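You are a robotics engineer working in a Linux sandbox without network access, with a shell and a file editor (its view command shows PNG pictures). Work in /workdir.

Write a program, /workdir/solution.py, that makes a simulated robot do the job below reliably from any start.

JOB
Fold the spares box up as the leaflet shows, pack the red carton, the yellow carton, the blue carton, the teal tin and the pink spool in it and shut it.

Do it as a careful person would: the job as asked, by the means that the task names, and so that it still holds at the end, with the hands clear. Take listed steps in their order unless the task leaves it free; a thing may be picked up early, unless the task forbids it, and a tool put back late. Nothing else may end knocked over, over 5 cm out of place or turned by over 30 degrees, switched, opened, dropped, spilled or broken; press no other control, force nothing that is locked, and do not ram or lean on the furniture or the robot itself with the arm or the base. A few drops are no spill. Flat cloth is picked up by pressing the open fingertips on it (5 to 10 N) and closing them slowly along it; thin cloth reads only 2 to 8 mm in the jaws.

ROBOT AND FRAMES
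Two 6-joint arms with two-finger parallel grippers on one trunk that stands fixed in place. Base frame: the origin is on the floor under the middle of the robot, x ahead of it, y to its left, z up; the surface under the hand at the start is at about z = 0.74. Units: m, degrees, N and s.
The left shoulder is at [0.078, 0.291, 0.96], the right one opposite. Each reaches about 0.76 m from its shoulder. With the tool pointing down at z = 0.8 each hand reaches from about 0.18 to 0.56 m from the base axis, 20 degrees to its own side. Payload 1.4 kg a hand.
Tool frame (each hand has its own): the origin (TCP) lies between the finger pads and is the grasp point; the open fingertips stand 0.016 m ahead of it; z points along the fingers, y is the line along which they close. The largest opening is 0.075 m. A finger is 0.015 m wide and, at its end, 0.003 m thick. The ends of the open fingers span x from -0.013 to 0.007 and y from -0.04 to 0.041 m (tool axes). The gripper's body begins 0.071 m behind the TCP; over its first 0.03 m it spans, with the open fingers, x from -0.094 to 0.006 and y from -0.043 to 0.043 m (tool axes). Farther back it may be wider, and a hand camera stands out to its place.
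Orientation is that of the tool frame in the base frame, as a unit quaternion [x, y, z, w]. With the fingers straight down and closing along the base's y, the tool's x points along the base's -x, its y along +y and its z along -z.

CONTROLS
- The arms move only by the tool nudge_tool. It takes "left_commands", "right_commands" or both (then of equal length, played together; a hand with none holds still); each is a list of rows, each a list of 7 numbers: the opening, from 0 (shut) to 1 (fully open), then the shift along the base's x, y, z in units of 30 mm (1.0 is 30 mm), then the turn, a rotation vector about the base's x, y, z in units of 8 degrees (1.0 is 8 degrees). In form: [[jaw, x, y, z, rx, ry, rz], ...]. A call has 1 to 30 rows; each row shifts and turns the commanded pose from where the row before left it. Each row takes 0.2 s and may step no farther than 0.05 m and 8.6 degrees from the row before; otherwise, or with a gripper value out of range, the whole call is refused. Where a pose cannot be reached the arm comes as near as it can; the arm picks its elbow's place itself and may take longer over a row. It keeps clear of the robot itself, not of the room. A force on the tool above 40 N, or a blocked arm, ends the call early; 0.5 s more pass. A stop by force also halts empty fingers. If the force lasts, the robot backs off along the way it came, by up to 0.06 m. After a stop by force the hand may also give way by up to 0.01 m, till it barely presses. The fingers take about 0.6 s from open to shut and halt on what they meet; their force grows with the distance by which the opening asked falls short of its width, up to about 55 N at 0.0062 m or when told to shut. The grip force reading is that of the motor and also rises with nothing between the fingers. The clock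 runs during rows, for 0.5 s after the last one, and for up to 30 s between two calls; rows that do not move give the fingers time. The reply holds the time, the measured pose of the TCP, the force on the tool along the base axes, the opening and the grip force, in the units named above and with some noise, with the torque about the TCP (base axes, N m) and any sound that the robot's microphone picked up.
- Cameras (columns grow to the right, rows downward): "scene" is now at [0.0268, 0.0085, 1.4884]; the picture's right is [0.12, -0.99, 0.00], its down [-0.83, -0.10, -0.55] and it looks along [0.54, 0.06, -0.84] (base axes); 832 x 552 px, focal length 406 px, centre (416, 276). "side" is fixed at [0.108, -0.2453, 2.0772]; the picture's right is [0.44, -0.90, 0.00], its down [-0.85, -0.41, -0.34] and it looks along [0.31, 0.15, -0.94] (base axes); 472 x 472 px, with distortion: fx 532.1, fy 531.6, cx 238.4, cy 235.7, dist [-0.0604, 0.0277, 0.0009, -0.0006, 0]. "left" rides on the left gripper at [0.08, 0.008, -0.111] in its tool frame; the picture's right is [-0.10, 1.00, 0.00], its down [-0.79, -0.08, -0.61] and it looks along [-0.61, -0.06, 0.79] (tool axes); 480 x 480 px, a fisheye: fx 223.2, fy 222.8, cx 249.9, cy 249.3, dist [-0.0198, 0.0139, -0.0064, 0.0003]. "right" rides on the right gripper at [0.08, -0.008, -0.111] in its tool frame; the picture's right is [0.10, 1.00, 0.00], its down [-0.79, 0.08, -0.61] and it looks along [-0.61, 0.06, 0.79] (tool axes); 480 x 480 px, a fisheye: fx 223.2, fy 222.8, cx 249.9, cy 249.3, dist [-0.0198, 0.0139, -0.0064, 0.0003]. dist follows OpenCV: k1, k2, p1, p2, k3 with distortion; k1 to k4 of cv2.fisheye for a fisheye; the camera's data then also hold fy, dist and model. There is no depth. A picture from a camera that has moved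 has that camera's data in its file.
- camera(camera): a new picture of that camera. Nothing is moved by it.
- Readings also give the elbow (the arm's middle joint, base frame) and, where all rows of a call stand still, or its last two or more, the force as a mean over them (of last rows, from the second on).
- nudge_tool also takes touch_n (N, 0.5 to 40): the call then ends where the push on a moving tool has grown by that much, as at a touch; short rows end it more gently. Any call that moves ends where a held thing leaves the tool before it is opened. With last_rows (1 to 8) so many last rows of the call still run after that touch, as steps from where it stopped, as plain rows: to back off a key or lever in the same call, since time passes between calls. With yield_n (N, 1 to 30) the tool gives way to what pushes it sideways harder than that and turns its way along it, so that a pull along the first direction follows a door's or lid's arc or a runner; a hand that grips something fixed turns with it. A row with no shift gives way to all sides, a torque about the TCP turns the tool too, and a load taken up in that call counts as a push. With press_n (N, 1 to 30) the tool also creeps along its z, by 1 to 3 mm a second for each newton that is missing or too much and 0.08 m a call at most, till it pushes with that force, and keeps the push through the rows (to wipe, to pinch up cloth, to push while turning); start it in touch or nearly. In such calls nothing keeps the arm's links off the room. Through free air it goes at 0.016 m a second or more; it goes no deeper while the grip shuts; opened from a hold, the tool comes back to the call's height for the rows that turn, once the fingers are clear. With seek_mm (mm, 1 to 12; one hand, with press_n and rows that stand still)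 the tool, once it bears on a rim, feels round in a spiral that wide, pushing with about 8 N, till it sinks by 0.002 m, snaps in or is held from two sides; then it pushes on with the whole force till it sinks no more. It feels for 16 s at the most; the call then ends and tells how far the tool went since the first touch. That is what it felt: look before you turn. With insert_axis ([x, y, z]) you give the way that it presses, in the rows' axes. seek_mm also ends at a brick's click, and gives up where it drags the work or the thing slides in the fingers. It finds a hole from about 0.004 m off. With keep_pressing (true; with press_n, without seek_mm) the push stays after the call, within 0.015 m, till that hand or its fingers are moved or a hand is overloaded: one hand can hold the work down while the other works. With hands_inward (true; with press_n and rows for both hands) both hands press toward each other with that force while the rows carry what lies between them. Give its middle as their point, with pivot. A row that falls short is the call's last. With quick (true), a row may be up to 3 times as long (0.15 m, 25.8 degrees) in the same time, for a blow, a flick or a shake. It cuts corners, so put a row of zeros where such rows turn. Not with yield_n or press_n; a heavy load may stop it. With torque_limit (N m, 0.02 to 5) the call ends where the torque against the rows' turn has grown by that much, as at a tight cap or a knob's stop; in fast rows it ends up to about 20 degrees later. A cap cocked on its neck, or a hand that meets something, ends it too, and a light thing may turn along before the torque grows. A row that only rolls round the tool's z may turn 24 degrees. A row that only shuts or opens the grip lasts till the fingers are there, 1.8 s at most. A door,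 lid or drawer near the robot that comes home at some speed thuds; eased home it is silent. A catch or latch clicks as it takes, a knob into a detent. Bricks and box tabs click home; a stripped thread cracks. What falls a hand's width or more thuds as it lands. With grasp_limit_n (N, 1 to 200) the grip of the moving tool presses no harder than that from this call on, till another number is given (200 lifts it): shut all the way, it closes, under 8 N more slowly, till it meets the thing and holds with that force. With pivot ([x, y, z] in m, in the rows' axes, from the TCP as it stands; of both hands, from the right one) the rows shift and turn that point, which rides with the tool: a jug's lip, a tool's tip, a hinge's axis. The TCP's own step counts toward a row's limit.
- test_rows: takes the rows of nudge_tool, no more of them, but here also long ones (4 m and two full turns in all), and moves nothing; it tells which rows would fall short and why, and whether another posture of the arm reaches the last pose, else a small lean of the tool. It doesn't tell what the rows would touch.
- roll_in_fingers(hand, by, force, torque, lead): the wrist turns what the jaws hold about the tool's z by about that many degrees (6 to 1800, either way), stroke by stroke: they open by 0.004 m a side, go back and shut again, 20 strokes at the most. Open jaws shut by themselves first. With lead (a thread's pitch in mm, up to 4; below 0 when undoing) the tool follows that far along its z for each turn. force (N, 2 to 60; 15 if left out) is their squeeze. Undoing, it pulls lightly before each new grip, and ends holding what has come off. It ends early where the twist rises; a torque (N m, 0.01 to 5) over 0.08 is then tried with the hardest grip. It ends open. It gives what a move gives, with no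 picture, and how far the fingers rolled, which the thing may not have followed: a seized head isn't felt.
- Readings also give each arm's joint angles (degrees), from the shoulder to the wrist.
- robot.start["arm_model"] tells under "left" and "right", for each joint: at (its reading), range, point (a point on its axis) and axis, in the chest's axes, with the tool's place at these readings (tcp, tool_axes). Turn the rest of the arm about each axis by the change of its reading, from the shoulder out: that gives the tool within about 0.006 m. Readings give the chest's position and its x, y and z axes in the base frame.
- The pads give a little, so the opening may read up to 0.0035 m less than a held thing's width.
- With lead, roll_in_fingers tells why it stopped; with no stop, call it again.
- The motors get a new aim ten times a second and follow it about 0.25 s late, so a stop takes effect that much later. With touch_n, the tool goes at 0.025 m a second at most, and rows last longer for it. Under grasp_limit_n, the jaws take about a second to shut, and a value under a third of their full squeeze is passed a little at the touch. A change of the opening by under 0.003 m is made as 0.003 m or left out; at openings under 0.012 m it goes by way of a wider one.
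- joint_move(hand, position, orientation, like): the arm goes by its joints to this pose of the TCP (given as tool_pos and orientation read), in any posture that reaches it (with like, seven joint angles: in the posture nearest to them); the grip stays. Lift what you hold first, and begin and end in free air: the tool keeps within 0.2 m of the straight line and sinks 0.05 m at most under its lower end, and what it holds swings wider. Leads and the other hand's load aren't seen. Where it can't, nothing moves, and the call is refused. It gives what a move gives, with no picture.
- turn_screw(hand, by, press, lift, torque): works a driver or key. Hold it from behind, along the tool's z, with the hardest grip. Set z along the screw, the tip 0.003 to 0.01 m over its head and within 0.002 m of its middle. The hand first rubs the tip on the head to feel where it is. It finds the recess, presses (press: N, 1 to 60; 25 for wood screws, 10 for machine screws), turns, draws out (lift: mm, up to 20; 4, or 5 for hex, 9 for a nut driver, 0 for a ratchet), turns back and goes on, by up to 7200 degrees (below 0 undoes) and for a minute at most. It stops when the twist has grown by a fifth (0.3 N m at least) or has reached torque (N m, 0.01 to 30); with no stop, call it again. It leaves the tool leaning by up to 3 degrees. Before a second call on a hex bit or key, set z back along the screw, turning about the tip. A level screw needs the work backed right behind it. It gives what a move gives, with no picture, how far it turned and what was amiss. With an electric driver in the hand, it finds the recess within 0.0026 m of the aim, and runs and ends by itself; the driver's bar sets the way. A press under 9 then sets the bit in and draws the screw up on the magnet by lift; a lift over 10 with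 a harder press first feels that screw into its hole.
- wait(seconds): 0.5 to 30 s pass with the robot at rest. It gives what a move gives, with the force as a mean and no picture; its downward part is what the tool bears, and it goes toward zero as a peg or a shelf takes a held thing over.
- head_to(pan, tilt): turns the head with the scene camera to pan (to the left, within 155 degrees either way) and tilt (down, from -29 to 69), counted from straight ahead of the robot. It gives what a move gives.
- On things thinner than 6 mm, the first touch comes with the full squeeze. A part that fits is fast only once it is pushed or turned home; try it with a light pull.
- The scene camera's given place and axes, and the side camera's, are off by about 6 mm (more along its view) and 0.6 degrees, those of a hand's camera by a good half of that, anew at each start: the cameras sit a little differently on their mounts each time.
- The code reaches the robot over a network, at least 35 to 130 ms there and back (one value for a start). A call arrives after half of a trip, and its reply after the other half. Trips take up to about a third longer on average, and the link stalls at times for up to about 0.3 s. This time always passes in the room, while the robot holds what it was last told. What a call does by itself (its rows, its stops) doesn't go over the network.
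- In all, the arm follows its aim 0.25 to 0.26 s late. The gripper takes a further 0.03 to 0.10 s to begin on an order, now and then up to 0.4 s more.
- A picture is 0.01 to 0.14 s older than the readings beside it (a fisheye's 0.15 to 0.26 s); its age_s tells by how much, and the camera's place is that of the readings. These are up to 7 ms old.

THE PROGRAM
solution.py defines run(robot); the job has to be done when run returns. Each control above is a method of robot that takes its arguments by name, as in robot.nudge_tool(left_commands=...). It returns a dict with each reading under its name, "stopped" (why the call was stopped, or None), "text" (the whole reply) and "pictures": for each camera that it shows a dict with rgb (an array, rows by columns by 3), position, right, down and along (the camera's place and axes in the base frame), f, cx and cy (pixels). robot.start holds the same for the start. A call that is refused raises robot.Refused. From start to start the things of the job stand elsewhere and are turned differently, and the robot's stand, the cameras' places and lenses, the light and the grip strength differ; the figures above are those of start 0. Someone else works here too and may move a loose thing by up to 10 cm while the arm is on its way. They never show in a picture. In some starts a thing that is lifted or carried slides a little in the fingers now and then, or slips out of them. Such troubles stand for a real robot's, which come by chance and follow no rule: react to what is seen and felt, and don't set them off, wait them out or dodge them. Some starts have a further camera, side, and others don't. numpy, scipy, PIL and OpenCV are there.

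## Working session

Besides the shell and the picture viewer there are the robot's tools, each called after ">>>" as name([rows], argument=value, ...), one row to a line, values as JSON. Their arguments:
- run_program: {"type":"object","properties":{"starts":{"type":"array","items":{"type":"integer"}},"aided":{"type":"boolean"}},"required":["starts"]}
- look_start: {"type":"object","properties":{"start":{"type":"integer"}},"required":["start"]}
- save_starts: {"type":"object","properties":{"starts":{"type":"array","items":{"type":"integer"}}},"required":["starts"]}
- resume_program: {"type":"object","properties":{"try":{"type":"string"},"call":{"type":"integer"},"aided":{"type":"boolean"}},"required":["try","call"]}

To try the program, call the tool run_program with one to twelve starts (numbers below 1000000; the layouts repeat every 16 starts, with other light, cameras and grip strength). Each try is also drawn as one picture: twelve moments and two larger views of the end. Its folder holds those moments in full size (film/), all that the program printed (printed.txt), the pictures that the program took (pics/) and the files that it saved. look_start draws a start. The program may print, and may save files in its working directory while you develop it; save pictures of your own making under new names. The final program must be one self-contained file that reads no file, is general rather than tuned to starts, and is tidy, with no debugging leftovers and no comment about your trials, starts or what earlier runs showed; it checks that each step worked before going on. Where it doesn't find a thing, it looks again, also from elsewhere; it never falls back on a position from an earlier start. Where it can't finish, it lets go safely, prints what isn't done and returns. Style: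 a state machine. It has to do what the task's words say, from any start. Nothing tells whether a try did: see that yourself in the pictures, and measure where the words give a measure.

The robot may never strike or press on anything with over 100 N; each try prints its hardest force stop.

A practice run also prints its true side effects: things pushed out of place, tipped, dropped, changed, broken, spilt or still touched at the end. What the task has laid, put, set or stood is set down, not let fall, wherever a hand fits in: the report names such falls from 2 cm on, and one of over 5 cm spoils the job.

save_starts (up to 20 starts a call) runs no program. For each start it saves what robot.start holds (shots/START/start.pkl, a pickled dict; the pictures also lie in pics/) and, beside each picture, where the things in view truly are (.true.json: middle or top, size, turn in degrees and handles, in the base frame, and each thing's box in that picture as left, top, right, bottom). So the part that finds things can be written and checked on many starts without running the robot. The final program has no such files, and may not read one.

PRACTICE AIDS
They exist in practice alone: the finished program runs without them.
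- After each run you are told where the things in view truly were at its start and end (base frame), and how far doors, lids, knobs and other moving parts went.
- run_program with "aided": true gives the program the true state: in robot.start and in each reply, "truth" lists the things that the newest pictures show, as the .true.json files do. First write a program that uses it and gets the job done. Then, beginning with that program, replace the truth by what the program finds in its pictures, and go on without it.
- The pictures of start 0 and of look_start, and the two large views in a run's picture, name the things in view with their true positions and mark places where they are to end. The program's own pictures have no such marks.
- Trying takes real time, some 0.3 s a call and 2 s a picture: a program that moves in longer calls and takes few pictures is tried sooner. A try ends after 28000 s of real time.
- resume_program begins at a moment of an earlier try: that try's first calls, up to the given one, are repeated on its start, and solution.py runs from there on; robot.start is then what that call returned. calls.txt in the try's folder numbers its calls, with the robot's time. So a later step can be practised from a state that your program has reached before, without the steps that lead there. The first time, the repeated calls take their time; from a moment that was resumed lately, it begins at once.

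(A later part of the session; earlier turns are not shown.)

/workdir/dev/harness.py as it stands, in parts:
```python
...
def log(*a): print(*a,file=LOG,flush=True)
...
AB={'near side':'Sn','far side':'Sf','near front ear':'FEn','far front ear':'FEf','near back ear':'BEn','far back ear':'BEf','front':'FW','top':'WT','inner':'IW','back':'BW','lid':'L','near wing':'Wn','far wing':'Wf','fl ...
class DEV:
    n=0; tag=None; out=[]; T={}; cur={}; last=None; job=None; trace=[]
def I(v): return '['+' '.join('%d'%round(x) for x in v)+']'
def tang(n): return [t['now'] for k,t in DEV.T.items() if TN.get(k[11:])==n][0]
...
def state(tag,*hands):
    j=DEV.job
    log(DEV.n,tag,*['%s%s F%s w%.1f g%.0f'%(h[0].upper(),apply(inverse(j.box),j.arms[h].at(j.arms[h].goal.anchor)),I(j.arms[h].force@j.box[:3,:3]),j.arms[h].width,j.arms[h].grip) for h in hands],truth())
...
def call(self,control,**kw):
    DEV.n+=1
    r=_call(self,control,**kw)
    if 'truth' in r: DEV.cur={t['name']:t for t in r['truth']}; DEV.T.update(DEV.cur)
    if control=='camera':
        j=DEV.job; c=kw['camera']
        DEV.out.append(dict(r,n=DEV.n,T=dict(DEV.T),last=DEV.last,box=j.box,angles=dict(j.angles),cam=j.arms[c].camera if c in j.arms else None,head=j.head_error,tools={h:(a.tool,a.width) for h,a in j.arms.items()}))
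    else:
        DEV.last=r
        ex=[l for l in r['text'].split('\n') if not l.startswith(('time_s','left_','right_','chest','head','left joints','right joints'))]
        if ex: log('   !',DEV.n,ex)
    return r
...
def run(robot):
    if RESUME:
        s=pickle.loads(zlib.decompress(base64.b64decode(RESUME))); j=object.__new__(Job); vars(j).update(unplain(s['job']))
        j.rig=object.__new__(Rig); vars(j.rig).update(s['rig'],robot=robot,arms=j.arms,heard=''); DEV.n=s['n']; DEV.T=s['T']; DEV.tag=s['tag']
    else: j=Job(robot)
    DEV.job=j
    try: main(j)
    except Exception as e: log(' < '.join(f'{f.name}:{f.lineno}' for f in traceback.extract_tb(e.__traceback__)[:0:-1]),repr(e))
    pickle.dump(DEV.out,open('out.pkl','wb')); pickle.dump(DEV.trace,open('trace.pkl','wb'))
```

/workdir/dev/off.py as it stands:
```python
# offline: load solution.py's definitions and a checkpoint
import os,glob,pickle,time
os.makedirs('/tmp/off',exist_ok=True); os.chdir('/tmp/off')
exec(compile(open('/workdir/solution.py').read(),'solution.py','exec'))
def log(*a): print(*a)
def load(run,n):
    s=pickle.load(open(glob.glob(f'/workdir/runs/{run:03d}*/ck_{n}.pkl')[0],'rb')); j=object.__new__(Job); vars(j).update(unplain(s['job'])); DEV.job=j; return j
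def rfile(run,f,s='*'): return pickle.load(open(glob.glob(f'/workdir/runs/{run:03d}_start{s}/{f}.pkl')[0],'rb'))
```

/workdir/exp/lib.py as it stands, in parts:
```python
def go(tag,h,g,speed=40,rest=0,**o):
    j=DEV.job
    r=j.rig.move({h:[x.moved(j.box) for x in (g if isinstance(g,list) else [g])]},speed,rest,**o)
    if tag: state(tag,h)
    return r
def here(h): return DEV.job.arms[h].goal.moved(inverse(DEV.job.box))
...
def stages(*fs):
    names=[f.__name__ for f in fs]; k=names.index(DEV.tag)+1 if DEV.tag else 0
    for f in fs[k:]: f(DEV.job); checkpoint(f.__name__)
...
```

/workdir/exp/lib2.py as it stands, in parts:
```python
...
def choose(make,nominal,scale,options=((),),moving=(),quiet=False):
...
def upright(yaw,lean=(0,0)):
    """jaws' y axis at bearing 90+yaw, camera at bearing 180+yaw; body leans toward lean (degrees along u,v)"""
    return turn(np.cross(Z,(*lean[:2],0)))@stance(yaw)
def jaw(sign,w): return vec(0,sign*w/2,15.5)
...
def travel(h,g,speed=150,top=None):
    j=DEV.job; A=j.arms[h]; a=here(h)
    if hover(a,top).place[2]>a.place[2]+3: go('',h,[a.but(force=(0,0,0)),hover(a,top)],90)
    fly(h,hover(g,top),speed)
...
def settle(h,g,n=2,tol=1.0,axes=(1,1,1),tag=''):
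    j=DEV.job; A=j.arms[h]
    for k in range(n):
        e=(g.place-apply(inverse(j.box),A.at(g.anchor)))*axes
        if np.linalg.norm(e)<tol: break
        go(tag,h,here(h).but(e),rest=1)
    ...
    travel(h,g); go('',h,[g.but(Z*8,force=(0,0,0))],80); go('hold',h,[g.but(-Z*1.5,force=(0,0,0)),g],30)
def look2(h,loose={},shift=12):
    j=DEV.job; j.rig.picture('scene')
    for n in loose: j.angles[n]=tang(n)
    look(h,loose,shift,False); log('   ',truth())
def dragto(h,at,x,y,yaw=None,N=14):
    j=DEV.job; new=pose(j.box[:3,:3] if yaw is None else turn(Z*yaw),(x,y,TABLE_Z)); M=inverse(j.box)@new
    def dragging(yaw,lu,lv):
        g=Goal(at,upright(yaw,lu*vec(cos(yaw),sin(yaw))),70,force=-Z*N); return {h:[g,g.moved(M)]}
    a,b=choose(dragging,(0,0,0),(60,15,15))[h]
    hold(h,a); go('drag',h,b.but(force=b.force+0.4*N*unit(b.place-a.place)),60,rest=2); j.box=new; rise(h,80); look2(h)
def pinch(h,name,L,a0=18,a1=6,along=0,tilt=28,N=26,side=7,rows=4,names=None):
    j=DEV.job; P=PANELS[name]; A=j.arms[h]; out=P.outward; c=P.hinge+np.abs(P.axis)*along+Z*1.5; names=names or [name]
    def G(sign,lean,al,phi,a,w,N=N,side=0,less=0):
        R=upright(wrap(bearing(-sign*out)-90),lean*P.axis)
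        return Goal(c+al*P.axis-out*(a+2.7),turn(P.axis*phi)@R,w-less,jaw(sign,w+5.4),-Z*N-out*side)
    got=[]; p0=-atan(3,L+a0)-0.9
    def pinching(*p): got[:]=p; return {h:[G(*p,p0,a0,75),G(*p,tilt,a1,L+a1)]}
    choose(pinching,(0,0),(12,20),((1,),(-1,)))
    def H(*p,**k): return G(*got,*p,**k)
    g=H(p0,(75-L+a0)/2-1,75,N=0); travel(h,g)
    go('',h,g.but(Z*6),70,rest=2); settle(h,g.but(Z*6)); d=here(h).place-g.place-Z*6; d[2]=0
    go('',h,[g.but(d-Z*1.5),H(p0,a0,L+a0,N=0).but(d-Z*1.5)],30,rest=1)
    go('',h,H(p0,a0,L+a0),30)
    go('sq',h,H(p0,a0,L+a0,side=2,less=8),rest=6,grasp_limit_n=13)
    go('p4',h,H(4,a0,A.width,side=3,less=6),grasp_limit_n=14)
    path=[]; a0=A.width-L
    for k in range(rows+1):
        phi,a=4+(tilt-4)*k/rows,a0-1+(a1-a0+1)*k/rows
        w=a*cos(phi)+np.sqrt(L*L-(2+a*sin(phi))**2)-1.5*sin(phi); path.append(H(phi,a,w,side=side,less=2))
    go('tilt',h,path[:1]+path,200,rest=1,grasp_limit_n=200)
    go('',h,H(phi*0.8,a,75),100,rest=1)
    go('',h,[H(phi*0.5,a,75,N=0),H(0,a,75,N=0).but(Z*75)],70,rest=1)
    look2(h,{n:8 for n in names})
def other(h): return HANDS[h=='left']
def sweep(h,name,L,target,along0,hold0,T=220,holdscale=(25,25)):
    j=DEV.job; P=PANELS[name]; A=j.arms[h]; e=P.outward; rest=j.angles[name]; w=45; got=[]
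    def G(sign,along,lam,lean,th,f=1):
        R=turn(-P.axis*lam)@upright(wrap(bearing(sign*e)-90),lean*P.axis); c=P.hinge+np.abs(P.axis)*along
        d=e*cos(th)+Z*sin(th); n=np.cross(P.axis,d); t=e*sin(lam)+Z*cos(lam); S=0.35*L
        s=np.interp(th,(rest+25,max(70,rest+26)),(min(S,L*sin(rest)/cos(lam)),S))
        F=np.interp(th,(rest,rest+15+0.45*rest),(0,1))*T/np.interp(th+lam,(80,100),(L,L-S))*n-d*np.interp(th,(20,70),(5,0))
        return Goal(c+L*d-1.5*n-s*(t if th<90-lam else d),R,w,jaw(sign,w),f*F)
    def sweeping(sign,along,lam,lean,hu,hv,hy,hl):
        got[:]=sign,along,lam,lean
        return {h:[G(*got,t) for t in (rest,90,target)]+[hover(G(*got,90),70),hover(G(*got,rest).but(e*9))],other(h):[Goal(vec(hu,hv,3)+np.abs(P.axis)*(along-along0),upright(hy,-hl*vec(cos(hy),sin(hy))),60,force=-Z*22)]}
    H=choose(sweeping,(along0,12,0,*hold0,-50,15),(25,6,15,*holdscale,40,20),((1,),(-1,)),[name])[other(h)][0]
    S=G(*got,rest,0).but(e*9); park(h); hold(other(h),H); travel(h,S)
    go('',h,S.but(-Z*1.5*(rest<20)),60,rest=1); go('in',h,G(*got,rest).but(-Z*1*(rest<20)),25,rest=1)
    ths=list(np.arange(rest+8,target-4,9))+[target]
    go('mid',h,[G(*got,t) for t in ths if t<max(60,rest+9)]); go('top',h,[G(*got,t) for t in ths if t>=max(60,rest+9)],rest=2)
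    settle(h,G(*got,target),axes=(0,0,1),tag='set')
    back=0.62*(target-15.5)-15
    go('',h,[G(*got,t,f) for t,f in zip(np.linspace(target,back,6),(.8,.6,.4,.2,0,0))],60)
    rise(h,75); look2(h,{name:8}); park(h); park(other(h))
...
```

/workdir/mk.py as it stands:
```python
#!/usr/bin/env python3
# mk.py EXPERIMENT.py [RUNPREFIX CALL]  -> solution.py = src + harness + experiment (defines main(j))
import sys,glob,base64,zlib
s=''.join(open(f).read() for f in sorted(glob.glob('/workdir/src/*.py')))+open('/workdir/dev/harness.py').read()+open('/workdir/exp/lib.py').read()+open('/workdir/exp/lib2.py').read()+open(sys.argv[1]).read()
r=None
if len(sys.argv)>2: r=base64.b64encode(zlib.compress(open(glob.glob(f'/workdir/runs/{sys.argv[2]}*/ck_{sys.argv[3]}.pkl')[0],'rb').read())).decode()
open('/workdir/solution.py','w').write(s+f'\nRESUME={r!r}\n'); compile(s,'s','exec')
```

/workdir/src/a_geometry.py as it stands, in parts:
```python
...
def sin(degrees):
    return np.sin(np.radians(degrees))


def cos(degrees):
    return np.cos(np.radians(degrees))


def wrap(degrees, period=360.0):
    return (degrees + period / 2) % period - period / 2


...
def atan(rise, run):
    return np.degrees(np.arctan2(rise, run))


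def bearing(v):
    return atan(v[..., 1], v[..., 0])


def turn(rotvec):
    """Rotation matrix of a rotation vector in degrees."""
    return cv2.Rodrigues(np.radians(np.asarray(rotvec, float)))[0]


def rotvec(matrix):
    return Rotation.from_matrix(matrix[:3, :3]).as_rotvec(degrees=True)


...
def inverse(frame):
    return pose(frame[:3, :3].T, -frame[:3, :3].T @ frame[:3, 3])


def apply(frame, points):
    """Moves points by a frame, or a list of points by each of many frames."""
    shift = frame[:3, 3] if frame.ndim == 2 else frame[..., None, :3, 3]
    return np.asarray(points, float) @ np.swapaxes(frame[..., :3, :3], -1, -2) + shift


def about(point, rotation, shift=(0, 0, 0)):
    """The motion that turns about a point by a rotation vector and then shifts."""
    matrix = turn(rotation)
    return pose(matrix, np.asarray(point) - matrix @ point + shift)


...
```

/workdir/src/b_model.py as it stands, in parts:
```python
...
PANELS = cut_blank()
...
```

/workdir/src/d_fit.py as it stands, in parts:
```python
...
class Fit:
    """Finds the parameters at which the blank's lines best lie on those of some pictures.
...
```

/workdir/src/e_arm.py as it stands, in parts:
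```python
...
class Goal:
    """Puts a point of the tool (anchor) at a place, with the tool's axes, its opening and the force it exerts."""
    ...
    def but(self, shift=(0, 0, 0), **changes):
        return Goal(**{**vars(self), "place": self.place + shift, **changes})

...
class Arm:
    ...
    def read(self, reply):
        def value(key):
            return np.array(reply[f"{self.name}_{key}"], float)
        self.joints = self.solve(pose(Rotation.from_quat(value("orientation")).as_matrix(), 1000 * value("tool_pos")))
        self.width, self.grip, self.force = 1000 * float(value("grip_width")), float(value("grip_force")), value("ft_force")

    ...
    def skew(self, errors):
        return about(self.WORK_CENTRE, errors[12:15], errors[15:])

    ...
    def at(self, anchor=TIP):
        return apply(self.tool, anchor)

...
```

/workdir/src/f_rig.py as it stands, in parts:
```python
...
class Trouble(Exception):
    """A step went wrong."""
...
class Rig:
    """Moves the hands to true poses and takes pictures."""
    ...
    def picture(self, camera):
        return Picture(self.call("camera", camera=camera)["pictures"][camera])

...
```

>>> resume_program(try="022_start11", call=53, aided=true)

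```text
start 11: the program ran to its end; ended at 263 s after 61 calls; force stops 0; side effects: none; picture: runs/025_start11/film.png
truly, at the start (base frame, m): spares box middle [0.439, -0.161, 0.741], turned -179.0 degrees; red carton middle [0.283, 0.11, 0.751], turned -91.0 degrees; spares box inside top [0.439, -0.163, 0.743], turned -179.0 degrees; yellow carton middle [0.372, 0.09, 0.751], turned -105.0 degrees; blue carton middle [0.527, 0.086, 0.751], turned -97.0 degrees; teal tin middle [0.365, 0.164, 0.751], turned -97.0 degrees; pink spool middle [0.477, 0.172, 0.748], turned -100.0 degrees; spares box right side middle [0.313, -0.163, 0.741], turned to 0.0 degrees (shut 90.0, open 0.0); spares box right back ear middle [0.316, -0.279, 0.741], turned to 0.0 degrees (shut 90.0, open 0.0); spares box right front ear middle [0.311, -0.046, 0.741], turned to -0.0 degrees (shut 90.0, open 0.0); spares box back wall middle [0.442, -0.277, 0.741], turned to -0.0 degrees (shut 90.0, open 0.0); spares box front wall middle [0.437, -0.045, 0.741], turned to -0.0 degrees (shut 90.0, open 0.0); spares box wall top middle [0.437, -0.017, 0.741], turned to -0.0 degrees (shut 90.0, open 0.0); spares box inner wall middle [0.436, 0.011, 0.741], turned to 0.0 degrees (shut 90.0, open 0.0); spares box left side middle [0.566, -0.159, 0.741], turned to 0.0 degrees (shut 90.0, open 0.0); spares box left back ear middle [0.568, -0.274, 0.741], turned to 0.0 degrees (shut 90.0, open 0.0)
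truly, at the end (base frame, m): spares box middle [0.424, -0.207, 0.742], turned -179.0 degrees; red carton middle [0.283, 0.11, 0.751], turned -91.0 degrees; spares box inside top [0.424, -0.208, 0.743], turned -179.0 degrees; yellow carton middle [0.372, 0.09, 0.751], turned -105.0 degrees; blue carton middle [0.527, 0.086, 0.751], turned -97.0 degrees; teal tin middle [0.365, 0.164, 0.751], turned -97.0 degrees; pink spool middle [0.477, 0.172, 0.748], turned -100.0 degrees; spares box right lid wing middle [0.313, -0.44, 0.742], turned to 0.0 degrees (shut 90.0, open 0.0); spares box lid flap middle [0.431, -0.54, 0.742], turned to 0.0 degrees (shut 90.0, open 0.0); spares box right back ear middle [0.301, -0.325, 0.745], turned to 0.0 degrees (shut 90.0, open 0.0); spares box lid middle [0.429, -0.434, 0.742], turned to -0.0 degrees (shut 90.0, open 0.0); spares box back wall middle [0.427, -0.323, 0.742], turned to 0.0 degrees (shut 90.0, open 0.0); spares box left lid wing middle [0.545, -0.435, 0.742], turned to 0.1 degrees (shut 90.0, open 0.0); spares box right side middle [0.298, -0.209, 0.745], turned to 9.1 degrees (shut 90.0, open 0.0)
truly, parts that move: spares box right side turns from 90 (shut) to 0 (open) degrees: 0 at the start, -0.1 to 25.7 on the way, 9.1 at the end; spares box right back ear turns from 90 (shut) to 0 (open) degrees: 0 at the start, 0 to 0 on the way, 0 at the end; spares box right front ear turns from 90 (shut) to 0 (open) degrees: -0 at the start, -0 to -0 on the way, 0 at the end; spares box back wall turns from 90 (shut) to 0 (open) degrees: -0 at the start, -0 to 0.1 on the way, 0 at the end; spares box front wall turns from 90 (shut) to 0 (open) degrees: -0 at the start, -0 to 0.1 on the way, 0.1 at the end; spares box wall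 top turns from 90 (shut) to 0 (open) degrees: -0 at the start, -0 to -0 on the way, -0 at the end; spares box inner wall turns from 90 (shut) to 0 (open) degrees: 0 at the start, 0 to 0 on the way, -0 at the end; spares box left side turns from 90 (shut) to 0 (open) degrees: 0 at the start, 0 to 9.5 on the way, 0.1 at the end
```

```bash
cd /workdir && ./lg
```

```text
== 025_start11
  plan pinching 0.0 (1,) [0 0] {}
59 sq R[82.6 -1.  -3.1] F[1 0 22] w62.8 g11  box[413 -204 0] 0
60 p4 R[78.7 -0.9 -4.2] F[4 0 23] w62.3 g17 Sf=10 box[413 -204 0] 0
61 tilt R[ 67.   -2.2 -11.2] F[7 2 24] w50.5 g0  box[407 -204 0] 0
  look 1 102 0.88 [ 0.  -4.2  0.2  0.1  0.2  0.3] Sf -1(0)
     box[407 -204 0] 0
  plan pinching 1.5 (-1,) [17 5] {}
72 sq R[-83.4   9.4   2.6] F[-2 2 28] w66.2 g8  box[408 -204 0] 0
73 p4 R[-82.7   8.5   2.7] F[-4 0 25] w65.5 g13 Sn=8 box[408 -204 0] 0
74 tilt R[-85.7   9.4   0.7] F[-8 0 25] w50.0 g0 Sn=4 box[412 -204 0] 0
  look 3 107 0.94 [ 0.2  1.9 -3.8 -0.  -0.1  0.2] Sn 5(4)
    Sn=4 box[412 -205 0] 0
CHECKPOINT 78 p1 t=150
  plan sweeping 0.4 (1,) [7 10 7 -55 38 -27 21] {}
82 hold L[-59.5  37.3   1.1] F[0 1 22] w61.2 g0 Sn=4 box[412 -205 0] 0
85 in R[152.4   5.8   0.6] F[2 0 0] w45.7 g2 Sn=4 box[412 -205 0] 0
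86 mid R[95.2  8.4 26.5] F[3 0 0] w45.2 g0 Sn=4 box[412 -205 0] 0
87 top R[28.9  0.3  4.9] F[1 0 2] w45.1 g0 Sn=4 box[412 -205 0] 0
88 set R[29.3  0.  17.1] F[1 0 0] w45.2 g0 Sn=4 box[412 -205 0] 0
89 set R[30.6 -0.5 20.9] F[0 0 -2] w45.2 g0 Sn=4 box[412 -205 0] 0
  look 5 106 0.88 [-0.6  1.1  2.1 -0.2 -0.  -0. ] Sf -1(-0)
    Sn=4 box[412 -205 0] 0
CHECKPOINT 96 s1 t=210
  plan sweeping 1.3 (-1,) [22 7 -11 58 49 -50 29] {}
100 hold L[53.2 65.2 -0.6] F[0 -1 22] w61.3 g0 Sn=4 box[412 -205 0] 0
103 in R[-156.    23.2    3.4] F[-8 -6 17] w45.4 g3 Sn=4 box[412 -205 0] 0
104 mid R[-144.2   20.5   22.9] F[-6 1 -3] w45.4 g3 Sn=26 box[414 -206 0] 0
105 top R[-51.   16.3  18.6] F[0 0 1] w44.9 g0 Sn=9 box[424 -207 0] 1
106 set R[-53.6  15.7  19.6] F[0 0 -1] w44.9 g0 Sn=9 box[424 -207 0] 1
107 set R[-53.7  15.6  21.5] F[0 0 0] w44.9 g0 Sn=9 box[424 -207 0] 1
  look 7 105 0.80 [ 1.9  9.8 -0.3 -0.2 -0.   0.2] Sn 12(9)
    Sn=9 box[424 -207 0] 1
CHECKPOINT 114 s2 t=263
```

```bash
cd /workdir && python3 - <<'E'
s=open('exp/lib2.py').read()
a=s.index("def pinch("); b=s.index("def other(")
s=s[:a]+'''def pinch(h,name,L,target=0,along=0,a0=16,N=24,names=None,tilt=40):
    j=DEV.job; P=PANELS[name]; A=j.arms[h]; out=P.outward; c=P.hinge+np.abs(P.axis)*along+Z*1.5; names=names or [name]; rest=max(0,j.angles[name])
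    def G(sign,lean,al,phi,a,w,N=N,side=0,less=0):
        R=upright(wrap(bearing(-sign*out)-90),lean*P.axis)
        return Goal(c+al*P.axis-out*(a+2.7)+Z*6*abs(sin(lean)),turn(P.axis*phi)@R,w-less,jaw(sign,w+5.4),-Z*N-out*side)
    got=[]; span=L*cos(rest)+1.5*sin(rest); a=min(a0 if rest<2 else 44,68-span); w=a+max(span,2); p0=-atan(3,w)-0.7 if rest<12 else 0
    def pinching(*p): got[:]=p; return {h:[G(*p,p0,a,75),G(*p,tilt,a,35)]}
    choose(pinching,(0,0),(12,20),((1,),(-1,)),[name],quiet=True)
    def H(*p,**k): return G(*got,*p,**k)
    w0=min(75,w+12); g=H(p0,a+(w0-w)/2-1,w0,N=0); travel(h,g)
    z=Z*(9+L*sin(rest)); go('',h,g.but(z),70,rest=2); look2(h,{n:4 for n in names},5,True); go('',h,g.but(z),rest=1)
    settle(h,g.but(z)); d=here(h).place-g.place-z; d[2]=0
    go('',h,[g.but(d-Z*1.5),H(p0,a,w,N=0).but(d-Z*1.5),H(p0,a,w)],30)
    if rest<31:
        go('',h,H(p0,a,w,side=2,less=8),rest=6,grasp_limit_n=12)
        for k,phi in enumerate((4,10,16,23,31,tilt)):
            w=A.width; go(f'p{phi}'*(k%2),h,H(phi,a,w-1,side=3,less=7),grasp_limit_n=13+k/10)
            if A.grip<2.5: log('   lost at',phi); break
    else:
        s=L*sin(rest)-2; path=[]
        for th in list(range(int(rest)+10,int(target)-4,10))+[target]:
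            ph=np.arange(0,tilt+.1); phi=ph[np.abs(L*sin(np.minimum(th-ph,90))-a*sin(ph)-s).argmin()] if th<110 else tilt
            phi=min(tilt,(th-rest)*tilt/max(40,110-rest),atan((L-8)*sin(th),a+(L-8)*cos(th)))
            w=a*cos(phi)+L*cos(th-phi)+1.5*sin(th-phi)-1.5*sin(phi) if th<90+phi else (a*sin(th)+1.5+1.5*cos(th))/sin(th-phi)
            path.append(H(phi,a,w,side=3,less=1))
        go('mid',h,path[:len(path)//2],grasp_limit_n=200); go('top',h,path[len(path)//2:],rest=2)
    go('',h,H(phi*0.6,a,75),50,rest=1,grasp_limit_n=200)
    go('',h,[H(phi*0.4,a,75,N=0),H(0,a,75,N=0).but(Z*75)],70,rest=1)
    look2(h,{n:8 for n in names})
def fold(h,name,L,want,along=0):
    j=DEV.job
    for k in range(7):
        if j.angles[name]>want-4: break
        pinch(h,name,L,want/0.62+13,along)
'''+s[b:]
a=s.index("def look2("); b=s.index("def dragto(")
s=s[:a]+'''def look2(h,loose={},shift=12,quiet=False):
    j=DEV.job; A=j.arms[h]; names=list(loose)
    if not quiet: j.rig.picture('scene')
    p=j.rig.picture(h); cam=A.camera; tip=A.at()
    for n in loose: j.angles[n]=tang(n)
    def placed(x): return j.box@about((0,0,0),Z*x[0],(x[1],x[2],0))
    def drift(x): return about(tip,(x[3],x[4],0),Z*x[5])
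    def model(x): return [inverse(placed(x))@drift(x)@cam],{**j.angles,**{n:j.angles[n]+d for n,d in zip(names,x[6:])}}
    f=Fit([p],model,[shift/4,shift,shift,.5,.5,2]+list(loose.values()))
    j.box=placed(f.x); S=drift(f.x)@A.skew(A.errors); A.errors[12:15]=rotvec(S); A.errors[15:]=apply(S,A.WORK_CENTRE)-A.WORK_CENTRE
    if not quiet or f.share<.6: log('  look',len(DEV.out)-1,f.matched,'%.2f'%f.share,I(f.x[:6]),' '.join('%s %.0f(%.0f)'%(AB[n],f.angles[n],tang(n)) for n in names))
'''+s[b:]
open('exp/lib2.py','w').write(s)
E
cat > exp/e7.py <<'E'
def dr(j): pass
def dr2(j): pass
def s1(j): fold('right','far side',49.5,82)
def s2(j): fold('right','near side',49.5,82)
def main(j): stages(cal,dr,dr2,s1,s2)
E
./mk.py exp/e7.py 022 53
```

```text
(no output)
```

>>> resume_program(try="022_start11", call=53, aided=true)

```text
start 11: the program ran to its end; ended at 152 s after 27 calls; force stops 1, the hardest at 40 N; side effects: none; picture: runs/026_start11/film.png
truly, at the start (base frame, m): spares box middle [0.439, -0.161, 0.741], turned -179.0 degrees; red carton middle [0.283, 0.11, 0.751], turned -91.0 degrees; spares box inside top [0.439, -0.163, 0.743], turned -179.0 degrees; yellow carton middle [0.372, 0.09, 0.751], turned -105.0 degrees; blue carton middle [0.527, 0.086, 0.751], turned -97.0 degrees; teal tin middle [0.365, 0.164, 0.751], turned -97.0 degrees; pink spool middle [0.477, 0.172, 0.748], turned -100.0 degrees; spares box right side middle [0.313, -0.163, 0.741], turned to 0.0 degrees (shut 90.0, open 0.0); spares box right back ear middle [0.316, -0.279, 0.741], turned to 0.0 degrees (shut 90.0, open 0.0); spares box right front ear middle [0.311, -0.046, 0.741], turned to -0.0 degrees (shut 90.0, open 0.0); spares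 box back wall middle [0.442, -0.277, 0.741], turned to -0.0 degrees (shut 90.0, open 0.0); spares box front wall middle [0.437, -0.045, 0.741], turned to -0.0 degrees (shut 90.0, open 0.0); spares box wall top middle [0.437, -0.017, 0.741], turned to -0.0 degrees (shut 90.0, open 0.0); spares box inner wall middle [0.436, 0.011, 0.741], turned to 0.0 degrees (shut 90.0, open 0.0); spares box left side middle [0.566, -0.159, 0.741], turned to 0.0 degrees (shut 90.0, open 0.0); spares box left back ear middle [0.568, -0.274, 0.741], turned to 0.0 degrees (shut 90.0, open 0.0)
truly, at the end (base frame, m): spares box middle [0.41, -0.204, 0.742], turned -180.0 degrees; red carton middle [0.283, 0.11, 0.751], turned -91.0 degrees; spares box inside top [0.41, -0.206, 0.743], turned -180.0 degrees; yellow carton middle [0.372, 0.09, 0.751], turned -105.0 degrees; blue carton middle [0.527, 0.086, 0.751], turned -97.0 degrees; teal tin middle [0.365, 0.164, 0.751], turned -97.0 degrees; pink spool middle [0.477, 0.172, 0.748], turned -100.0 degrees; spares box left side middle [0.535, -0.204, 0.747], turned to 12.4 degrees (shut 90.0, open 0.0); spares box left back ear middle [0.535, -0.32, 0.747], turned to 0.0 degrees (shut 90.0, open 0.0); spares box left front ear middle [0.535, -0.086, 0.747], turned to 0.0 degrees (shut 90.0, open 0.0); spares box back wall middle [0.41, -0.32, 0.741], turned to -0.0 degrees (shut 90.0, open 0.0); spares box front wall middle [0.409, -0.088, 0.742], turned to 0.0 degrees (shut 90.0, open 0.0); spares box wall top middle [0.409, -0.06, 0.742], turned to -0.0 degrees (shut 90.0, open 0.0); box leaflet middle [0.721, -0.204, 0.873], turned -93.0 degrees; spares box inner wall middle [0.409, -0.032, 0.742], turned to -0.0 degrees (shut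 90.0, open 0.0); spares box left lid wing middle [0.526, -0.434, 0.742], turned to 0.0 degrees (shut 90.0, open 0.0)
truly, parts that move: spares box right side turns from 90 (shut) to 0 (open) degrees: 0 at the start, 0 to 0 on the way, 0 at the end; spares box right back ear turns from 90 (shut) to 0 (open) degrees: 0 at the start, 0 to 0 on the way, 0 at the end; spares box right front ear turns from 90 (shut) to 0 (open) degrees: -0 at the start, -0 to -0 on the way, -0 at the end; spares box back wall turns from 90 (shut) to 0 (open) degrees: -0 at the start, -0 to -0 on the way, -0 at the end; spares box front wall turns from 90 (shut) to 0 (open) degrees: -0 at the start, -0 to -0 on the way, 0 at the end; spares box wall top turns from 90 (shut) to 0 (open) degrees: -0 at the start, -0 to -0 on the way, -0 at the end; spares box inner wall turns from 90 (shut) to 0 (open) degrees: 0 at the start, 0 to 0 on the way, -0 at the end; spares box left side turns from 90 (shut) to 0 (open) degrees: 0 at the start, 0 to 32.3 on the way, 12.4 at the end
```

```bash
cd /workdir && ./lg
```

```text
== 026_start11
62 p10 R[80.   0.2 -3.6] F[6 2 21] w59.6 g15 Sf=16 box[413 -204 0] 0
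64 p23 R[74.1 -0.4 -5.8] F[5 2 21] w50.2 g0 Sf=8 box[413 -204 0] 0
   lost at 23
  look 2 109 0.90 [0 0 -3 0 0 0] Sf 7(8)
78 p10 R[75.3  0.2 -3.5] F[5 1 22] w63.0 g10 Sf=26 box[413 -204 0] 0
   ! 80 ['stops so far: 1, the hardest at 40 N', 'stopped in row 6 (right hand): the force on the tool passed its limit at 40 N (the readings are from after the stop); the commanded pose is now the measured one']
play:720 < play:815 < move:690 < go:843 < pinch:1016 < fold:1033 < s1:1058 < stages:860 < main:1060 Trouble('stopped in row 6 (right hand): the force on the tool passed its limit at 40 N (the readings are from after the stop); the commanded pose is now the measured one')
```

```bash
cd /workdir && sed -i 's/a0=16,N=24,names=None/a0=16,N=20,names=None/' exp/lib2.py && cat > exp/e7.py <<'E'
def dr(j): pass
def dr2(j): pass
def s1(j): dragto('right',(0,-60,3),375,-215,0); fold('right','far side',49.5,82)
def s2(j): dragto('right',(-20,-60,3),440,-215,0); fold('right','near side',49.5,82)
def main(j): stages(cal,dr,dr2,s1,s2)
E
./mk.py exp/e7.py 022 53
```

```text
(no output)
```

>>> resume_program(try="022_start11", call=53, aided=true)

```text
start 11: the program ran to its end; ended at 183 s after 47 calls; force stops 1, the hardest at 40 N; side effects: none; picture: runs/027_start11/film.png
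truly, at the start (base frame, m): spares box middle [0.439, -0.161, 0.741], turned -179.0 degrees; red carton middle [0.283, 0.11, 0.751], turned -91.0 degrees; spares box inside top [0.439, -0.163, 0.743], turned -179.0 degrees; yellow carton middle [0.372, 0.09, 0.751], turned -105.0 degrees; blue carton middle [0.527, 0.086, 0.751], turned -97.0 degrees; teal tin middle [0.365, 0.164, 0.751], turned -97.0 degrees; pink spool middle [0.477, 0.172, 0.748], turned -100.0 degrees; spares box right side middle [0.313, -0.163, 0.741], turned to 0.0 degrees (shut 90.0, open 0.0); spares box right back ear middle [0.316, -0.279, 0.741], turned to 0.0 degrees (shut 90.0, open 0.0); spares box right front ear middle [0.311, -0.046, 0.741], turned to -0.0 degrees (shut 90.0, open 0.0); spares box back wall middle [0.442, -0.277, 0.741], turned to -0.0 degrees (shut 90.0, open 0.0); spares box front wall middle [0.437, -0.045, 0.741], turned to -0.0 degrees (shut 90.0, open 0.0); spares box wall top middle [0.437, -0.017, 0.741], turned to -0.0 degrees (shut 90.0, open 0.0); spares box inner wall middle [0.436, 0.011, 0.741], turned to 0.0 degrees (shut 90.0, open 0.0); spares box left side middle [0.566, -0.159, 0.741], turned to 0.0 degrees (shut 90.0, open 0.0); spares box left back ear middle [0.568, -0.274, 0.741], turned to 0.0 degrees (shut 90.0, open 0.0)
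truly, at the end (base frame, m): spares box middle [0.343, -0.215, 0.742], turned -177.0 degrees; red carton middle [0.283, 0.11, 0.751], turned -91.0 degrees; spares box inside top [0.343, -0.216, 0.743], turned -177.0 degrees; yellow carton middle [0.372, 0.09, 0.751], turned -105.0 degrees; blue carton middle [0.527, 0.086, 0.751], turned -97.0 degrees; teal tin middle [0.365, 0.164, 0.751], turned -97.0 degrees; pink spool middle [0.477, 0.172, 0.748], turned -100.0 degrees; spares box left side middle [0.469, -0.208, 0.746], turned to 10.8 degrees (shut 90.0, open 0.0); spares box left back ear middle [0.474, -0.324, 0.746], turned to 0.0 degrees (shut 90.0, open 0.0); spares box left front ear middle [0.462, -0.091, 0.746], turned to -0.0 degrees (shut 90.0, open 0.0); spares box back wall middle [0.349, -0.331, 0.742], turned to 0.0 degrees (shut 90.0, open 0.0); spares box front wall middle [0.337, -0.098, 0.742], turned to 0.0 degrees (shut 90.0, open 0.0); spares box wall top middle [0.336, -0.071, 0.742], turned to -0.0 degrees (shut 90.0, open 0.0); spares box inner wall middle [0.334, -0.043, 0.742], turned to -0.0 degrees (shut 90.0, open 0.0); spares box left lid wing middle [0.471, -0.439, 0.742], turned to 0.0 degrees (shut 90.0, open 0.0); box leaflet middle [0.721, -0.204, 0.873], turned -93.0 degrees
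truly, parts that move: spares box right side turns from 90 (shut) to 0 (open) degrees: 0 at the start, 0 to 0 on the way, 0 at the end; spares box right back ear turns from 90 (shut) to 0 (open) degrees: 0 at the start, 0 to 0 on the way, 0 at the end; spares box right front ear turns from 90 (shut) to 0 (open) degrees: -0 at the start, -0 to -0 on the way, -0 at the end; spares box back wall turns from 90 (shut) to 0 (open) degrees: -0 at the start, -0 to -0 on the way, 0 at the end; spares box front wall turns from 90 (shut) to 0 (open) degrees: -0 at the start, -0 to 0.1 on the way, 0 at the end; spares box wall top turns from 90 (shut) to 0 (open) degrees: -0 at the start, -0 to -0 on the way, -0 at the end; spares box inner wall turns from 90 (shut) to 0 (open) degrees: 0 at the start, 0 to 0 on the way, -0 at the end; spares box left side turns from 90 (shut) to 0 (open) degrees: 0 at the start, 0 to 28.3 on the way, 10.8 at the end
```

```bash
cd /workdir && ./lg
```

```text
== 027_start11
  plan dragging 0.0 () [0 0 0] {}
56 hold R[  1.9 -61.1   1.4] F[1 -1 16] w68.9 g0  box[413 -204 0] 0
57 drag R[-50.9 -73.5   1.6] F[5 -1 13] w68.9 g0  box[374 -211 0] 0
  look 1 148 0.90 [1 2 4 0 -1 0] 
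69 p10 R[81.5  0.5 -1.5] F[6 1 17] w59.0 g14 Sf=16 box[370 -211 0] 1
71 p23 R[77.   0.4 -3.4] F[5 1 18] w49.9 g0 Sf=8 box[367 -211 0] 1
   lost at 23
  look 4 108 0.86 [0 -3 -3 0 0 -1] Sf 6(8)
85 p10 R[78.5  1.8 -2. ] F[5 0 17] w61.0 g11 Sf=25 box[367 -211 0] 1
87 p23 R[75.6  1.9 -4.4] F[6 1 17] w46.1 g0 Sf=11 box[354 -213 0] 2
   lost at 23
  look 7 105 0.87 [1 -13 -2 0 0 1] Sf 8(11)
99 p10 R[80.3  0.8 -1.9] F[4 1 16] w53.8 g6 Sf=26 box[349 -214 0] 2
   ! 100 ['stops so far: 1, the hardest at 40 N', 'stopped in row 7 (right hand): the force on the tool passed its limit at 40 N (the readings are from after the stop); the commanded pose is now the measured one']
play:720 < play:815 < move:690 < go:843 < pinch:1016 < fold:1033 < s1:1058 < stages:860 < main:1060 Trouble('stopped in row 7 (right hand): the force on the tool passed its limit at 40 N (the readings are from after the stop); the commanded pose is now the measured one')
```

```bash
cd /workdir && tail -n 4 runs/027_start11/calls.txt | cut -c1-700; python3 - <<'E'
exec(open('/workdir/dev/off.py').read())
j=load(22,53); tr=rfile(27,'trace'); R=j.arms['right']
for h,a,q,f in tr[-21:]: print(len(a)-1,a[-1],q-a[-1],f)
E
```

```text
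97 175.8 s nudge_tool
98 178.8 s nudge_tool
99 181.3 s nudge_tool
100 183.3 s nudge_tool
16 [ 16.6  42.7  79.3  54.6  -2.9 -72. ] [-0.  -0.4  0.5 -0.4  0.1 -0.1] [0. 0. 0.]
2 [ 16.2  45.7  80.9  52.6  -4.1 -72.7] [ 0.1 -0.2  0.1 -0.1  0.2  0. ] [0. 0. 0.]
5 [ 16.1  49.1  82.8  47.3  -4.1 -72.7] [ 0.  -0.4  0.   0.1  0.3 -0. ] [0. 0. 0.]
2 [ 16.3  49.1  82.7  47.6  -3.9 -72.6] [-0.1 -0.4  0.1 -0.2  0.1 -0.2] [0. 0. 0.]
2 [ 16.5  48.9  83.6  47.   -3.9 -72.4] [-0.  -0.   0.1 -0.2  0.1 -0.2] [0. 0. 0.]
2 [ 16.4  49.1  82.7  47.7  -3.9 -72.4] [-0.1 -0.3  0.1 -0.4 -0.  -0.2] [0. 0. 0.]
13 [ 16.3  56.1  86.1  39.8  -6.1 -72.9] [ 0.2 -4.9 -2.5  4.3  2.1  0.4] [  0.   0. -20.]
9 [ 16.4  56.4  86.7  42.6  -6.6 -72.4] [ 0.  -5.2 -3.   1.6  2.7 -0.1] [ -2.  -0. -20.]
10 [ 17.6  49.8  99.2  35.9  -5.5 -70.5] [-0.3 -5.1 -3.8 -3.3  3.  -1.2] [ -3.   -0.1 -20. ]
7 [ 18.5  45.4 107.8  29.2  -4.1 -69.4] [-0.2 -4.9 -4.2 -5.8  3.7 -1.6] [ -3.   -0.1 -20. ]
6 [ 19.4  41.6 115.7  22.3  -2.5 -68.4] [-0.2 -4.8 -4.3 -8.4  4.1 -2.1] [ -3.   -0.1 -20. ]
7 [ 20.8  38.1 124.9  13.6  -0.5 -67.4] [ -0.2  -4.6  -4.5 -11.4   4.6  -2.5] [ -3.   -0.1 -20. ]
11 [ 18.5  43.3 109.9  21.2  -2.2 -69.9] [ 0.2 -4.6 -3.4 -3.2  3.9 -1.5] [  0.   0. -20.]
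15 [ 16.7  40.7  82.4  53.2  -3.  -72.2] [ 0.2 -0.1 -0.  -0.2  0.3  0.1] [0. 0. 0.]
2 [ 16.9  42.7  86.4  50.1  -4.2 -73.1] [ 0.  -0.2 -0.1 -0.1  0.3  0.1] [0. 0. 0.]
5 [ 16.9  46.   88.1  45.1  -4.2 -73.1] [ 0.  -0.  -0.3  0.1  0.1  0.1] [0. 0. 0.]
2 [ 17.1  46.   88.1  45.5  -4.1 -73.1] [-0.   0.  -0.  -0.1 -0.2 -0.2] [0. 0. 0.]
13 [ 17.1  53.1  91.5  37.2  -6.2 -73.4] [ 0.1 -4.6 -2.6  4.3  2.4  0.4] [  0.   0. -20.]
9 [ 17.2  53.4  92.   40.   -6.7 -73. ] [ 0.  -5.  -3.1  1.5  3.  -0. ] [ -2.   -0.1 -20. ]
10 [ 18.4  47.  104.2  33.6  -5.7 -71. ] [-0.1 -4.9 -3.9 -3.6  3.6 -1. ] [ -3.   -0.1 -20. ]
7 [ 19.3  42.7 112.4  27.1  -4.3 -69.9] [-0.2 -4.7 -4.  -6.5  3.9 -1.6] [ -3.   -0.1 -20. ]
```

```bash
cd /workdir && python3 - <<'E'
s=open('dev/harness.py').read()
s=s.replace("if ex: log('   !',DEV.n,ex)","if ex: log('   !',DEV.n,[e[:150] for e in ex if not e.startswith('stops so')])\n        DEV.calls.append((DEV.n,control,kw,{k:v for k,v in r.items() if k!='pictures'}))").replace("trace=[]","trace=[]; calls=[]").replace("; pickle.dump(DEV.trace","; pickle.dump(DEV.calls,open('calls.pkl','wb')); pickle.dump(DEV.trace")
open('dev/harness.py','w').write(s)
E
cat > exp/e7.py <<'E'
_c2=Rig.call
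def c2(self,control,**kw):
    if DEV.n==99:
        rows=kw.pop('right_commands'); log(np.array(rows)*[75,30,30,30,8,8,8],kw)
        for k,row in enumerate(rows):
            r=_c2(self,control,right_commands=[row],**(kw if k==0 else {})); state('r','right'); log('    ',self.arms['right'].joints,r['right_ft_torque'])
        raise Trouble('end')
    return _c2(self,control,**kw)
Rig.call=c2
def dr(j): pass
def dr2(j): pass
def s1(j): dragto('right',(0,-60,3),375,-215,0); fold('right','far side',49.5,82)
def main(j): stages(cal,dr,dr2,s1)
E
./mk.py exp/e7.py 022 53
```

```text
(no output)
```

>>> resume_program(try="022_start11", call=53, aided=true)

```text
start 11: the program ran to its end; ended at 182 s after 48 calls; force stops 0; side effects: none; picture: runs/028_start11/film.png
truly, at the start (base frame, m): spares box middle [0.439, -0.161, 0.741], turned -179.0 degrees; red carton middle [0.283, 0.11, 0.751], turned -91.0 degrees; spares box inside top [0.439, -0.163, 0.743], turned -179.0 degrees; yellow carton middle [0.372, 0.09, 0.751], turned -105.0 degrees; blue carton middle [0.527, 0.086, 0.751], turned -97.0 degrees; teal tin middle [0.365, 0.164, 0.751], turned -97.0 degrees; pink spool middle [0.477, 0.172, 0.748], turned -100.0 degrees; spares box right side middle [0.313, -0.163, 0.741], turned to 0.0 degrees (shut 90.0, open 0.0); spares box right back ear middle [0.316, -0.279, 0.741], turned to 0.0 degrees (shut 90.0, open 0.0); spares box right front ear middle [0.311, -0.046, 0.741], turned to -0.0 degrees (shut 90.0, open 0.0); spares box back wall middle [0.442, -0.277, 0.741], turned to -0.0 degrees (shut 90.0, open 0.0); spares box front wall middle [0.437, -0.045, 0.741], turned to -0.0 degrees (shut 90.0, open 0.0); spares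 box wall top middle [0.437, -0.017, 0.741], turned to -0.0 degrees (shut 90.0, open 0.0); spares box inner wall middle [0.436, 0.011, 0.741], turned to 0.0 degrees (shut 90.0, open 0.0); spares box left side middle [0.566, -0.159, 0.741], turned to 0.0 degrees (shut 90.0, open 0.0); spares box left back ear middle [0.568, -0.274, 0.741], turned to 0.0 degrees (shut 90.0, open 0.0)
truly, at the end (base frame, m): spares box middle [0.353, -0.216, 0.742], turned -178.0 degrees; red carton middle [0.283, 0.11, 0.751], turned -91.0 degrees; spares box inside top [0.353, -0.217, 0.743], turned -178.0 degrees; yellow carton middle [0.372, 0.09, 0.751], turned -105.0 degrees; blue carton middle [0.527, 0.086, 0.751], turned -97.0 degrees; teal tin middle [0.365, 0.164, 0.751], turned -97.0 degrees; pink spool middle [0.477, 0.172, 0.748], turned -100.0 degrees; spares box left side middle [0.478, -0.211, 0.749], turned to 17.0 degrees (shut 90.0, open 0.0); spares box left back ear middle [0.482, -0.327, 0.749], turned to 0.0 degrees (shut 90.0, open 0.0); spares box left front ear middle [0.473, -0.094, 0.749], turned to 0.0 degrees (shut 90.0, open 0.0); spares box back wall middle [0.357, -0.332, 0.742], turned to 0.0 degrees (shut 90.0, open 0.0); spares box front wall middle [0.349, -0.1, 0.742], turned to 0.1 degrees (shut 90.0, open 0.0); spares box wall top middle [0.348, -0.072, 0.742], turned to -0.0 degrees (shut 90.0, open 0.0); spares box inner wall middle [0.347, -0.044, 0.742], turned to -0.0 degrees (shut 90.0, open 0.0); spares box left lid wing middle [0.477, -0.442, 0.742], turned to 0.0 degrees (shut 90.0, open 0.0); spares box right side middle [0.227, -0.22, 0.742], turned to 0.0 degrees (shut 90.0, open 0.0)
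truly, parts that move: spares box right side turns from 90 (shut) to 0 (open) degrees: 0 at the start, 0 to 0 on the way, 0 at the end; spares box right back ear turns from 90 (shut) to 0 (open) degrees: 0 at the start, 0 to 0 on the way, 0 at the end; spares box right front ear turns from 90 (shut) to 0 (open) degrees: -0 at the start, -0 to -0 on the way, -0 at the end; spares box back wall turns from 90 (shut) to 0 (open) degrees: -0 at the start, -0 to -0 on the way, 0 at the end; spares box front wall turns from 90 (shut) to 0 (open) degrees: -0 at the start, -0 to 0.1 on the way, 0.1 at the end; spares box wall top turns from 90 (shut) to 0 (open) degrees: -0 at the start, -0 to -0 on the way, -0 at the end; spares box inner wall turns from 90 (shut) to 0 (open) degrees: 0 at the start, 0 to 0 on the way, -0 at the end; spares box left side turns from 90 (shut) to 0 (open) degrees: 0 at the start, 0 to 42.3 on the way, 17 at the end
```

```bash
cd /workdir && ./lg | tail -n 25
```

```text
== 028_start11
  plan dragging 0.0 () [0 0 0] {}
56 hold R[  1.4 -60.4   1.4] F[2 0 16] w68.8 g0  box[413 -204 0] 0
57 drag R[-49.9 -73.5   1.6] F[5 -1 13] w68.9 g0  box[375 -212 0] 0
  look 1 152 0.90 [1 8 4 0 -1 0] 
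70 p10 R[80.8  0.4 -1.6] F[5 1 17] w59.6 g14 Sf=16 box[376 -212 0] 0
72 p23 R[76.7 -0.3 -3.3] F[4 0 18] w51.1 g0 Sf=9 box[374 -212 0] 0
   lost at 23
  look 4 110 0.87 [0 -2 -2 0 0 -1] Sf 8(9)
86 p10 R[79.8  1.6 -2.4] F[6 1 17] w53.8 g4 Sf=24 box[369 -212 0] 1
88 p23 R[79.2  1.7 -2. ] F[5 1 16] w44.3 g14 Sf=27 box[359 -213 0] 1
90 p40 R[75.3  0.8 -1.8] F[7 1 17] w44.2 g12 Sf=42 box[356 -215 0] 2
  look 7 104 0.88 [1 -18 -4 0 0 0] Sf 12(17)
[[75.  -0.7 -0.7  0.4 -0.  -0.  -0. ]
 [75.   0.   0.   0.   0.   0.   0. ]] {}
100 r R[74.8  0.  24.9] F[1 0 0] w74.9 g0 Sf=17 box[353 -216 0] 2
     [ 17.2  42.5  93.1  41.   -3.3 -73.1] [-0.02, 0.02, 0.01]
101 r R[74.8 -0.1 24.8] F[0 -1 0] w74.9 g0 Sf=17 box[353 -216 0] 2
     [ 17.2  42.5  93.1  41.   -3.3 -73.1] [0.04, 0.02, 0.02]
c2:1063 < play:707 < play:816 < move:690 < go:844 < settle:981 < pinch:1012 < fold:1034 < s1:1068 < stages:861 < main:1069 Trouble('end')
```

```bash
cd /workdir && python3 - <<'E'
s=open('exp/lib2.py').read()
s=s.replace("np.interp(th,(20,70),(5,0))","np.interp(th,(25,70),(9,0))").replace("60,force=-Z*22)]}","60,force=-Z*24+4*e)]}")
s=s.replace("go('',h,S.but(-Z*1.5*(rest<20)),60,rest=1); go('in',h,G(*got,rest).but(-Z*1*(rest<20)),25,rest=1)",
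"go('',h,S.but(Z*15),60,rest=2); look2(h,{name:4},5,True); go('',h,[S.but(-Z*.5),G(*got,rest,0).but(-Z*.5),G(*got,rest)],30,rest=1); state('in',h)")
s=s.replace("go('mid',h,[G(*got,t) for t in ths if t<max(60,rest+9)]);","go('m',h,[G(*got,t) for t in ths[:2]]); go('mid',h,[G(*got,t) for t in ths[1:] if t<max(60,rest+18)]);").replace("if t>=max(60,rest+9)]","if t>=max(60,rest+18)]")
s=s.replace("enumerate((4,10,16,23,31,tilt))","enumerate([p for p in (4,10,16,23,31,40) if p<=tilt])").replace("names=None,tilt=40","names=None,tilt=23").replace("a0=16,N=20","a0=16,N=22")
open('exp/lib2.py','w').write(s)
E
cat > exp/e7.py <<'E'
def dr(j): pass
def dr2(j): pass
def p1(j): pinch('right','near side',49.5); pinch('right','far side',49.5)
def s1(j): sweep('right','far side',49.5,143,10,(-50,35))
def s2(j): sweep('right','near side',49.5,143,10,(50,35))
def main(j): stages(cal,dr,dr2,p1,s1,s2)
E
./mk.py exp/e7.py 022 53
```

```text
(no output)
```

>>> resume_program(try="022_start11", call=53, aided=true)

```text
start 11: the program ran to its end; ended at 199 s after 43 calls; force stops 0; side effects: spares is still touched; spares left side is still touched; picture: runs/029_start11/film.png
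truly, at the start (base frame, m): spares box middle [0.439, -0.161, 0.741], turned -179.0 degrees; red carton middle [0.283, 0.11, 0.751], turned -91.0 degrees; spares box inside top [0.439, -0.163, 0.743], turned -179.0 degrees; yellow carton middle [0.372, 0.09, 0.751], turned -105.0 degrees; blue carton middle [0.527, 0.086, 0.751], turned -97.0 degrees; teal tin middle [0.365, 0.164, 0.751], turned -97.0 degrees; pink spool middle [0.477, 0.172, 0.748], turned -100.0 degrees; spares box right side middle [0.313, -0.163, 0.741], turned to 0.0 degrees (shut 90.0, open 0.0); spares box right back ear middle [0.316, -0.279, 0.741], turned to 0.0 degrees (shut 90.0, open 0.0); spares box right front ear middle [0.311, -0.046, 0.741], turned to -0.0 degrees (shut 90.0, open 0.0); spares box back wall middle [0.442, -0.277, 0.741], turned to -0.0 degrees (shut 90.0, open 0.0); spares box front wall middle [0.437, -0.045, 0.741], turned to -0.0 degrees (shut 90.0, open 0.0); spares box wall top middle [0.437, -0.017, 0.741], turned to -0.0 degrees (shut 90.0, open 0.0); spares box inner wall middle [0.436, 0.011, 0.741], turned to 0.0 degrees (shut 90.0, open 0.0); spares box left side middle [0.566, -0.159, 0.741], turned to 0.0 degrees (shut 90.0, open 0.0); spares box left back ear middle [0.568, -0.274, 0.741], turned to 0.0 degrees (shut 90.0, open 0.0)
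truly, at the end (base frame, m): spares box middle [0.411, -0.205, 0.741], turned -180.0 degrees; red carton middle [0.283, 0.11, 0.751], turned -91.0 degrees; spares box inside top [0.411, -0.207, 0.743], turned -180.0 degrees; yellow carton middle [0.372, 0.09, 0.751], turned -105.0 degrees; blue carton middle [0.527, 0.086, 0.751], turned -97.0 degrees; teal tin middle [0.365, 0.164, 0.751], turned -97.0 degrees; pink spool middle [0.477, 0.172, 0.748], turned -100.0 degrees; spares box left side middle [0.495, -0.205, 0.759], turned to 134.8 degrees (shut 90.0, open 0.0); spares box right side middle [0.285, -0.205, 0.746], turned to 10.7 degrees (shut 90.0, open 0.0); spares box front wall middle [0.41, -0.089, 0.742], turned to 0.0 degrees (shut 90.0, open 0.0); spares box right front ear middle [0.285, -0.088, 0.746], turned to 0.0 degrees (shut 90.0, open 0.0); spares box left front ear middle [0.495, -0.087, 0.759], turned to -1.0 degrees (shut 90.0, open 0.0); spares box left back ear middle [0.495, -0.321, 0.759], turned to -1.0 degrees (shut 90.0, open 0.0); spares box wall top middle [0.41, -0.061, 0.742], turned to -0.0 degrees (shut 90.0, open 0.0); spares box back wall middle [0.411, -0.321, 0.741], turned to 0.0 degrees (shut 90.0, open 0.0); spares box inner wall middle [0.41, -0.034, 0.742], turned to -0.0 degrees (shut 90.0, open 0.0)
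truly, parts that move: spares box right side turns from 90 (shut) to 0 (open) degrees: 0 at the start, 0 to 30.6 on the way, 10.7 at the end; spares box right back ear turns from 90 (shut) to 0 (open) degrees: 0 at the start, 0 to 0 on the way, 0 at the end; spares box right front ear turns from 90 (shut) to 0 (open) degrees: -0 at the start, -0 to -0 on the way, 0 at the end; spares box back wall turns from 90 (shut) to 0 (open) degrees: -0 at the start, -0 to -0 on the way, 0 at the end; spares box front wall turns from 90 (shut) to 0 (open) degrees: -0 at the start, -0 to -0 on the way, 0 at the end; spares box wall top turns from 90 (shut) to 0 (open) degrees: -0 at the start, -0 to -0 on the way, -0 at the end; spares box inner wall turns from 90 (shut) to 0 (open) degrees: 0 at the start, 0 to 0 on the way, -0 at the end; spares box left side turns from 90 (shut) to 0 (open) degrees: 0 at the start, 0 to 134.8 on the way, 134.8 at the end
```

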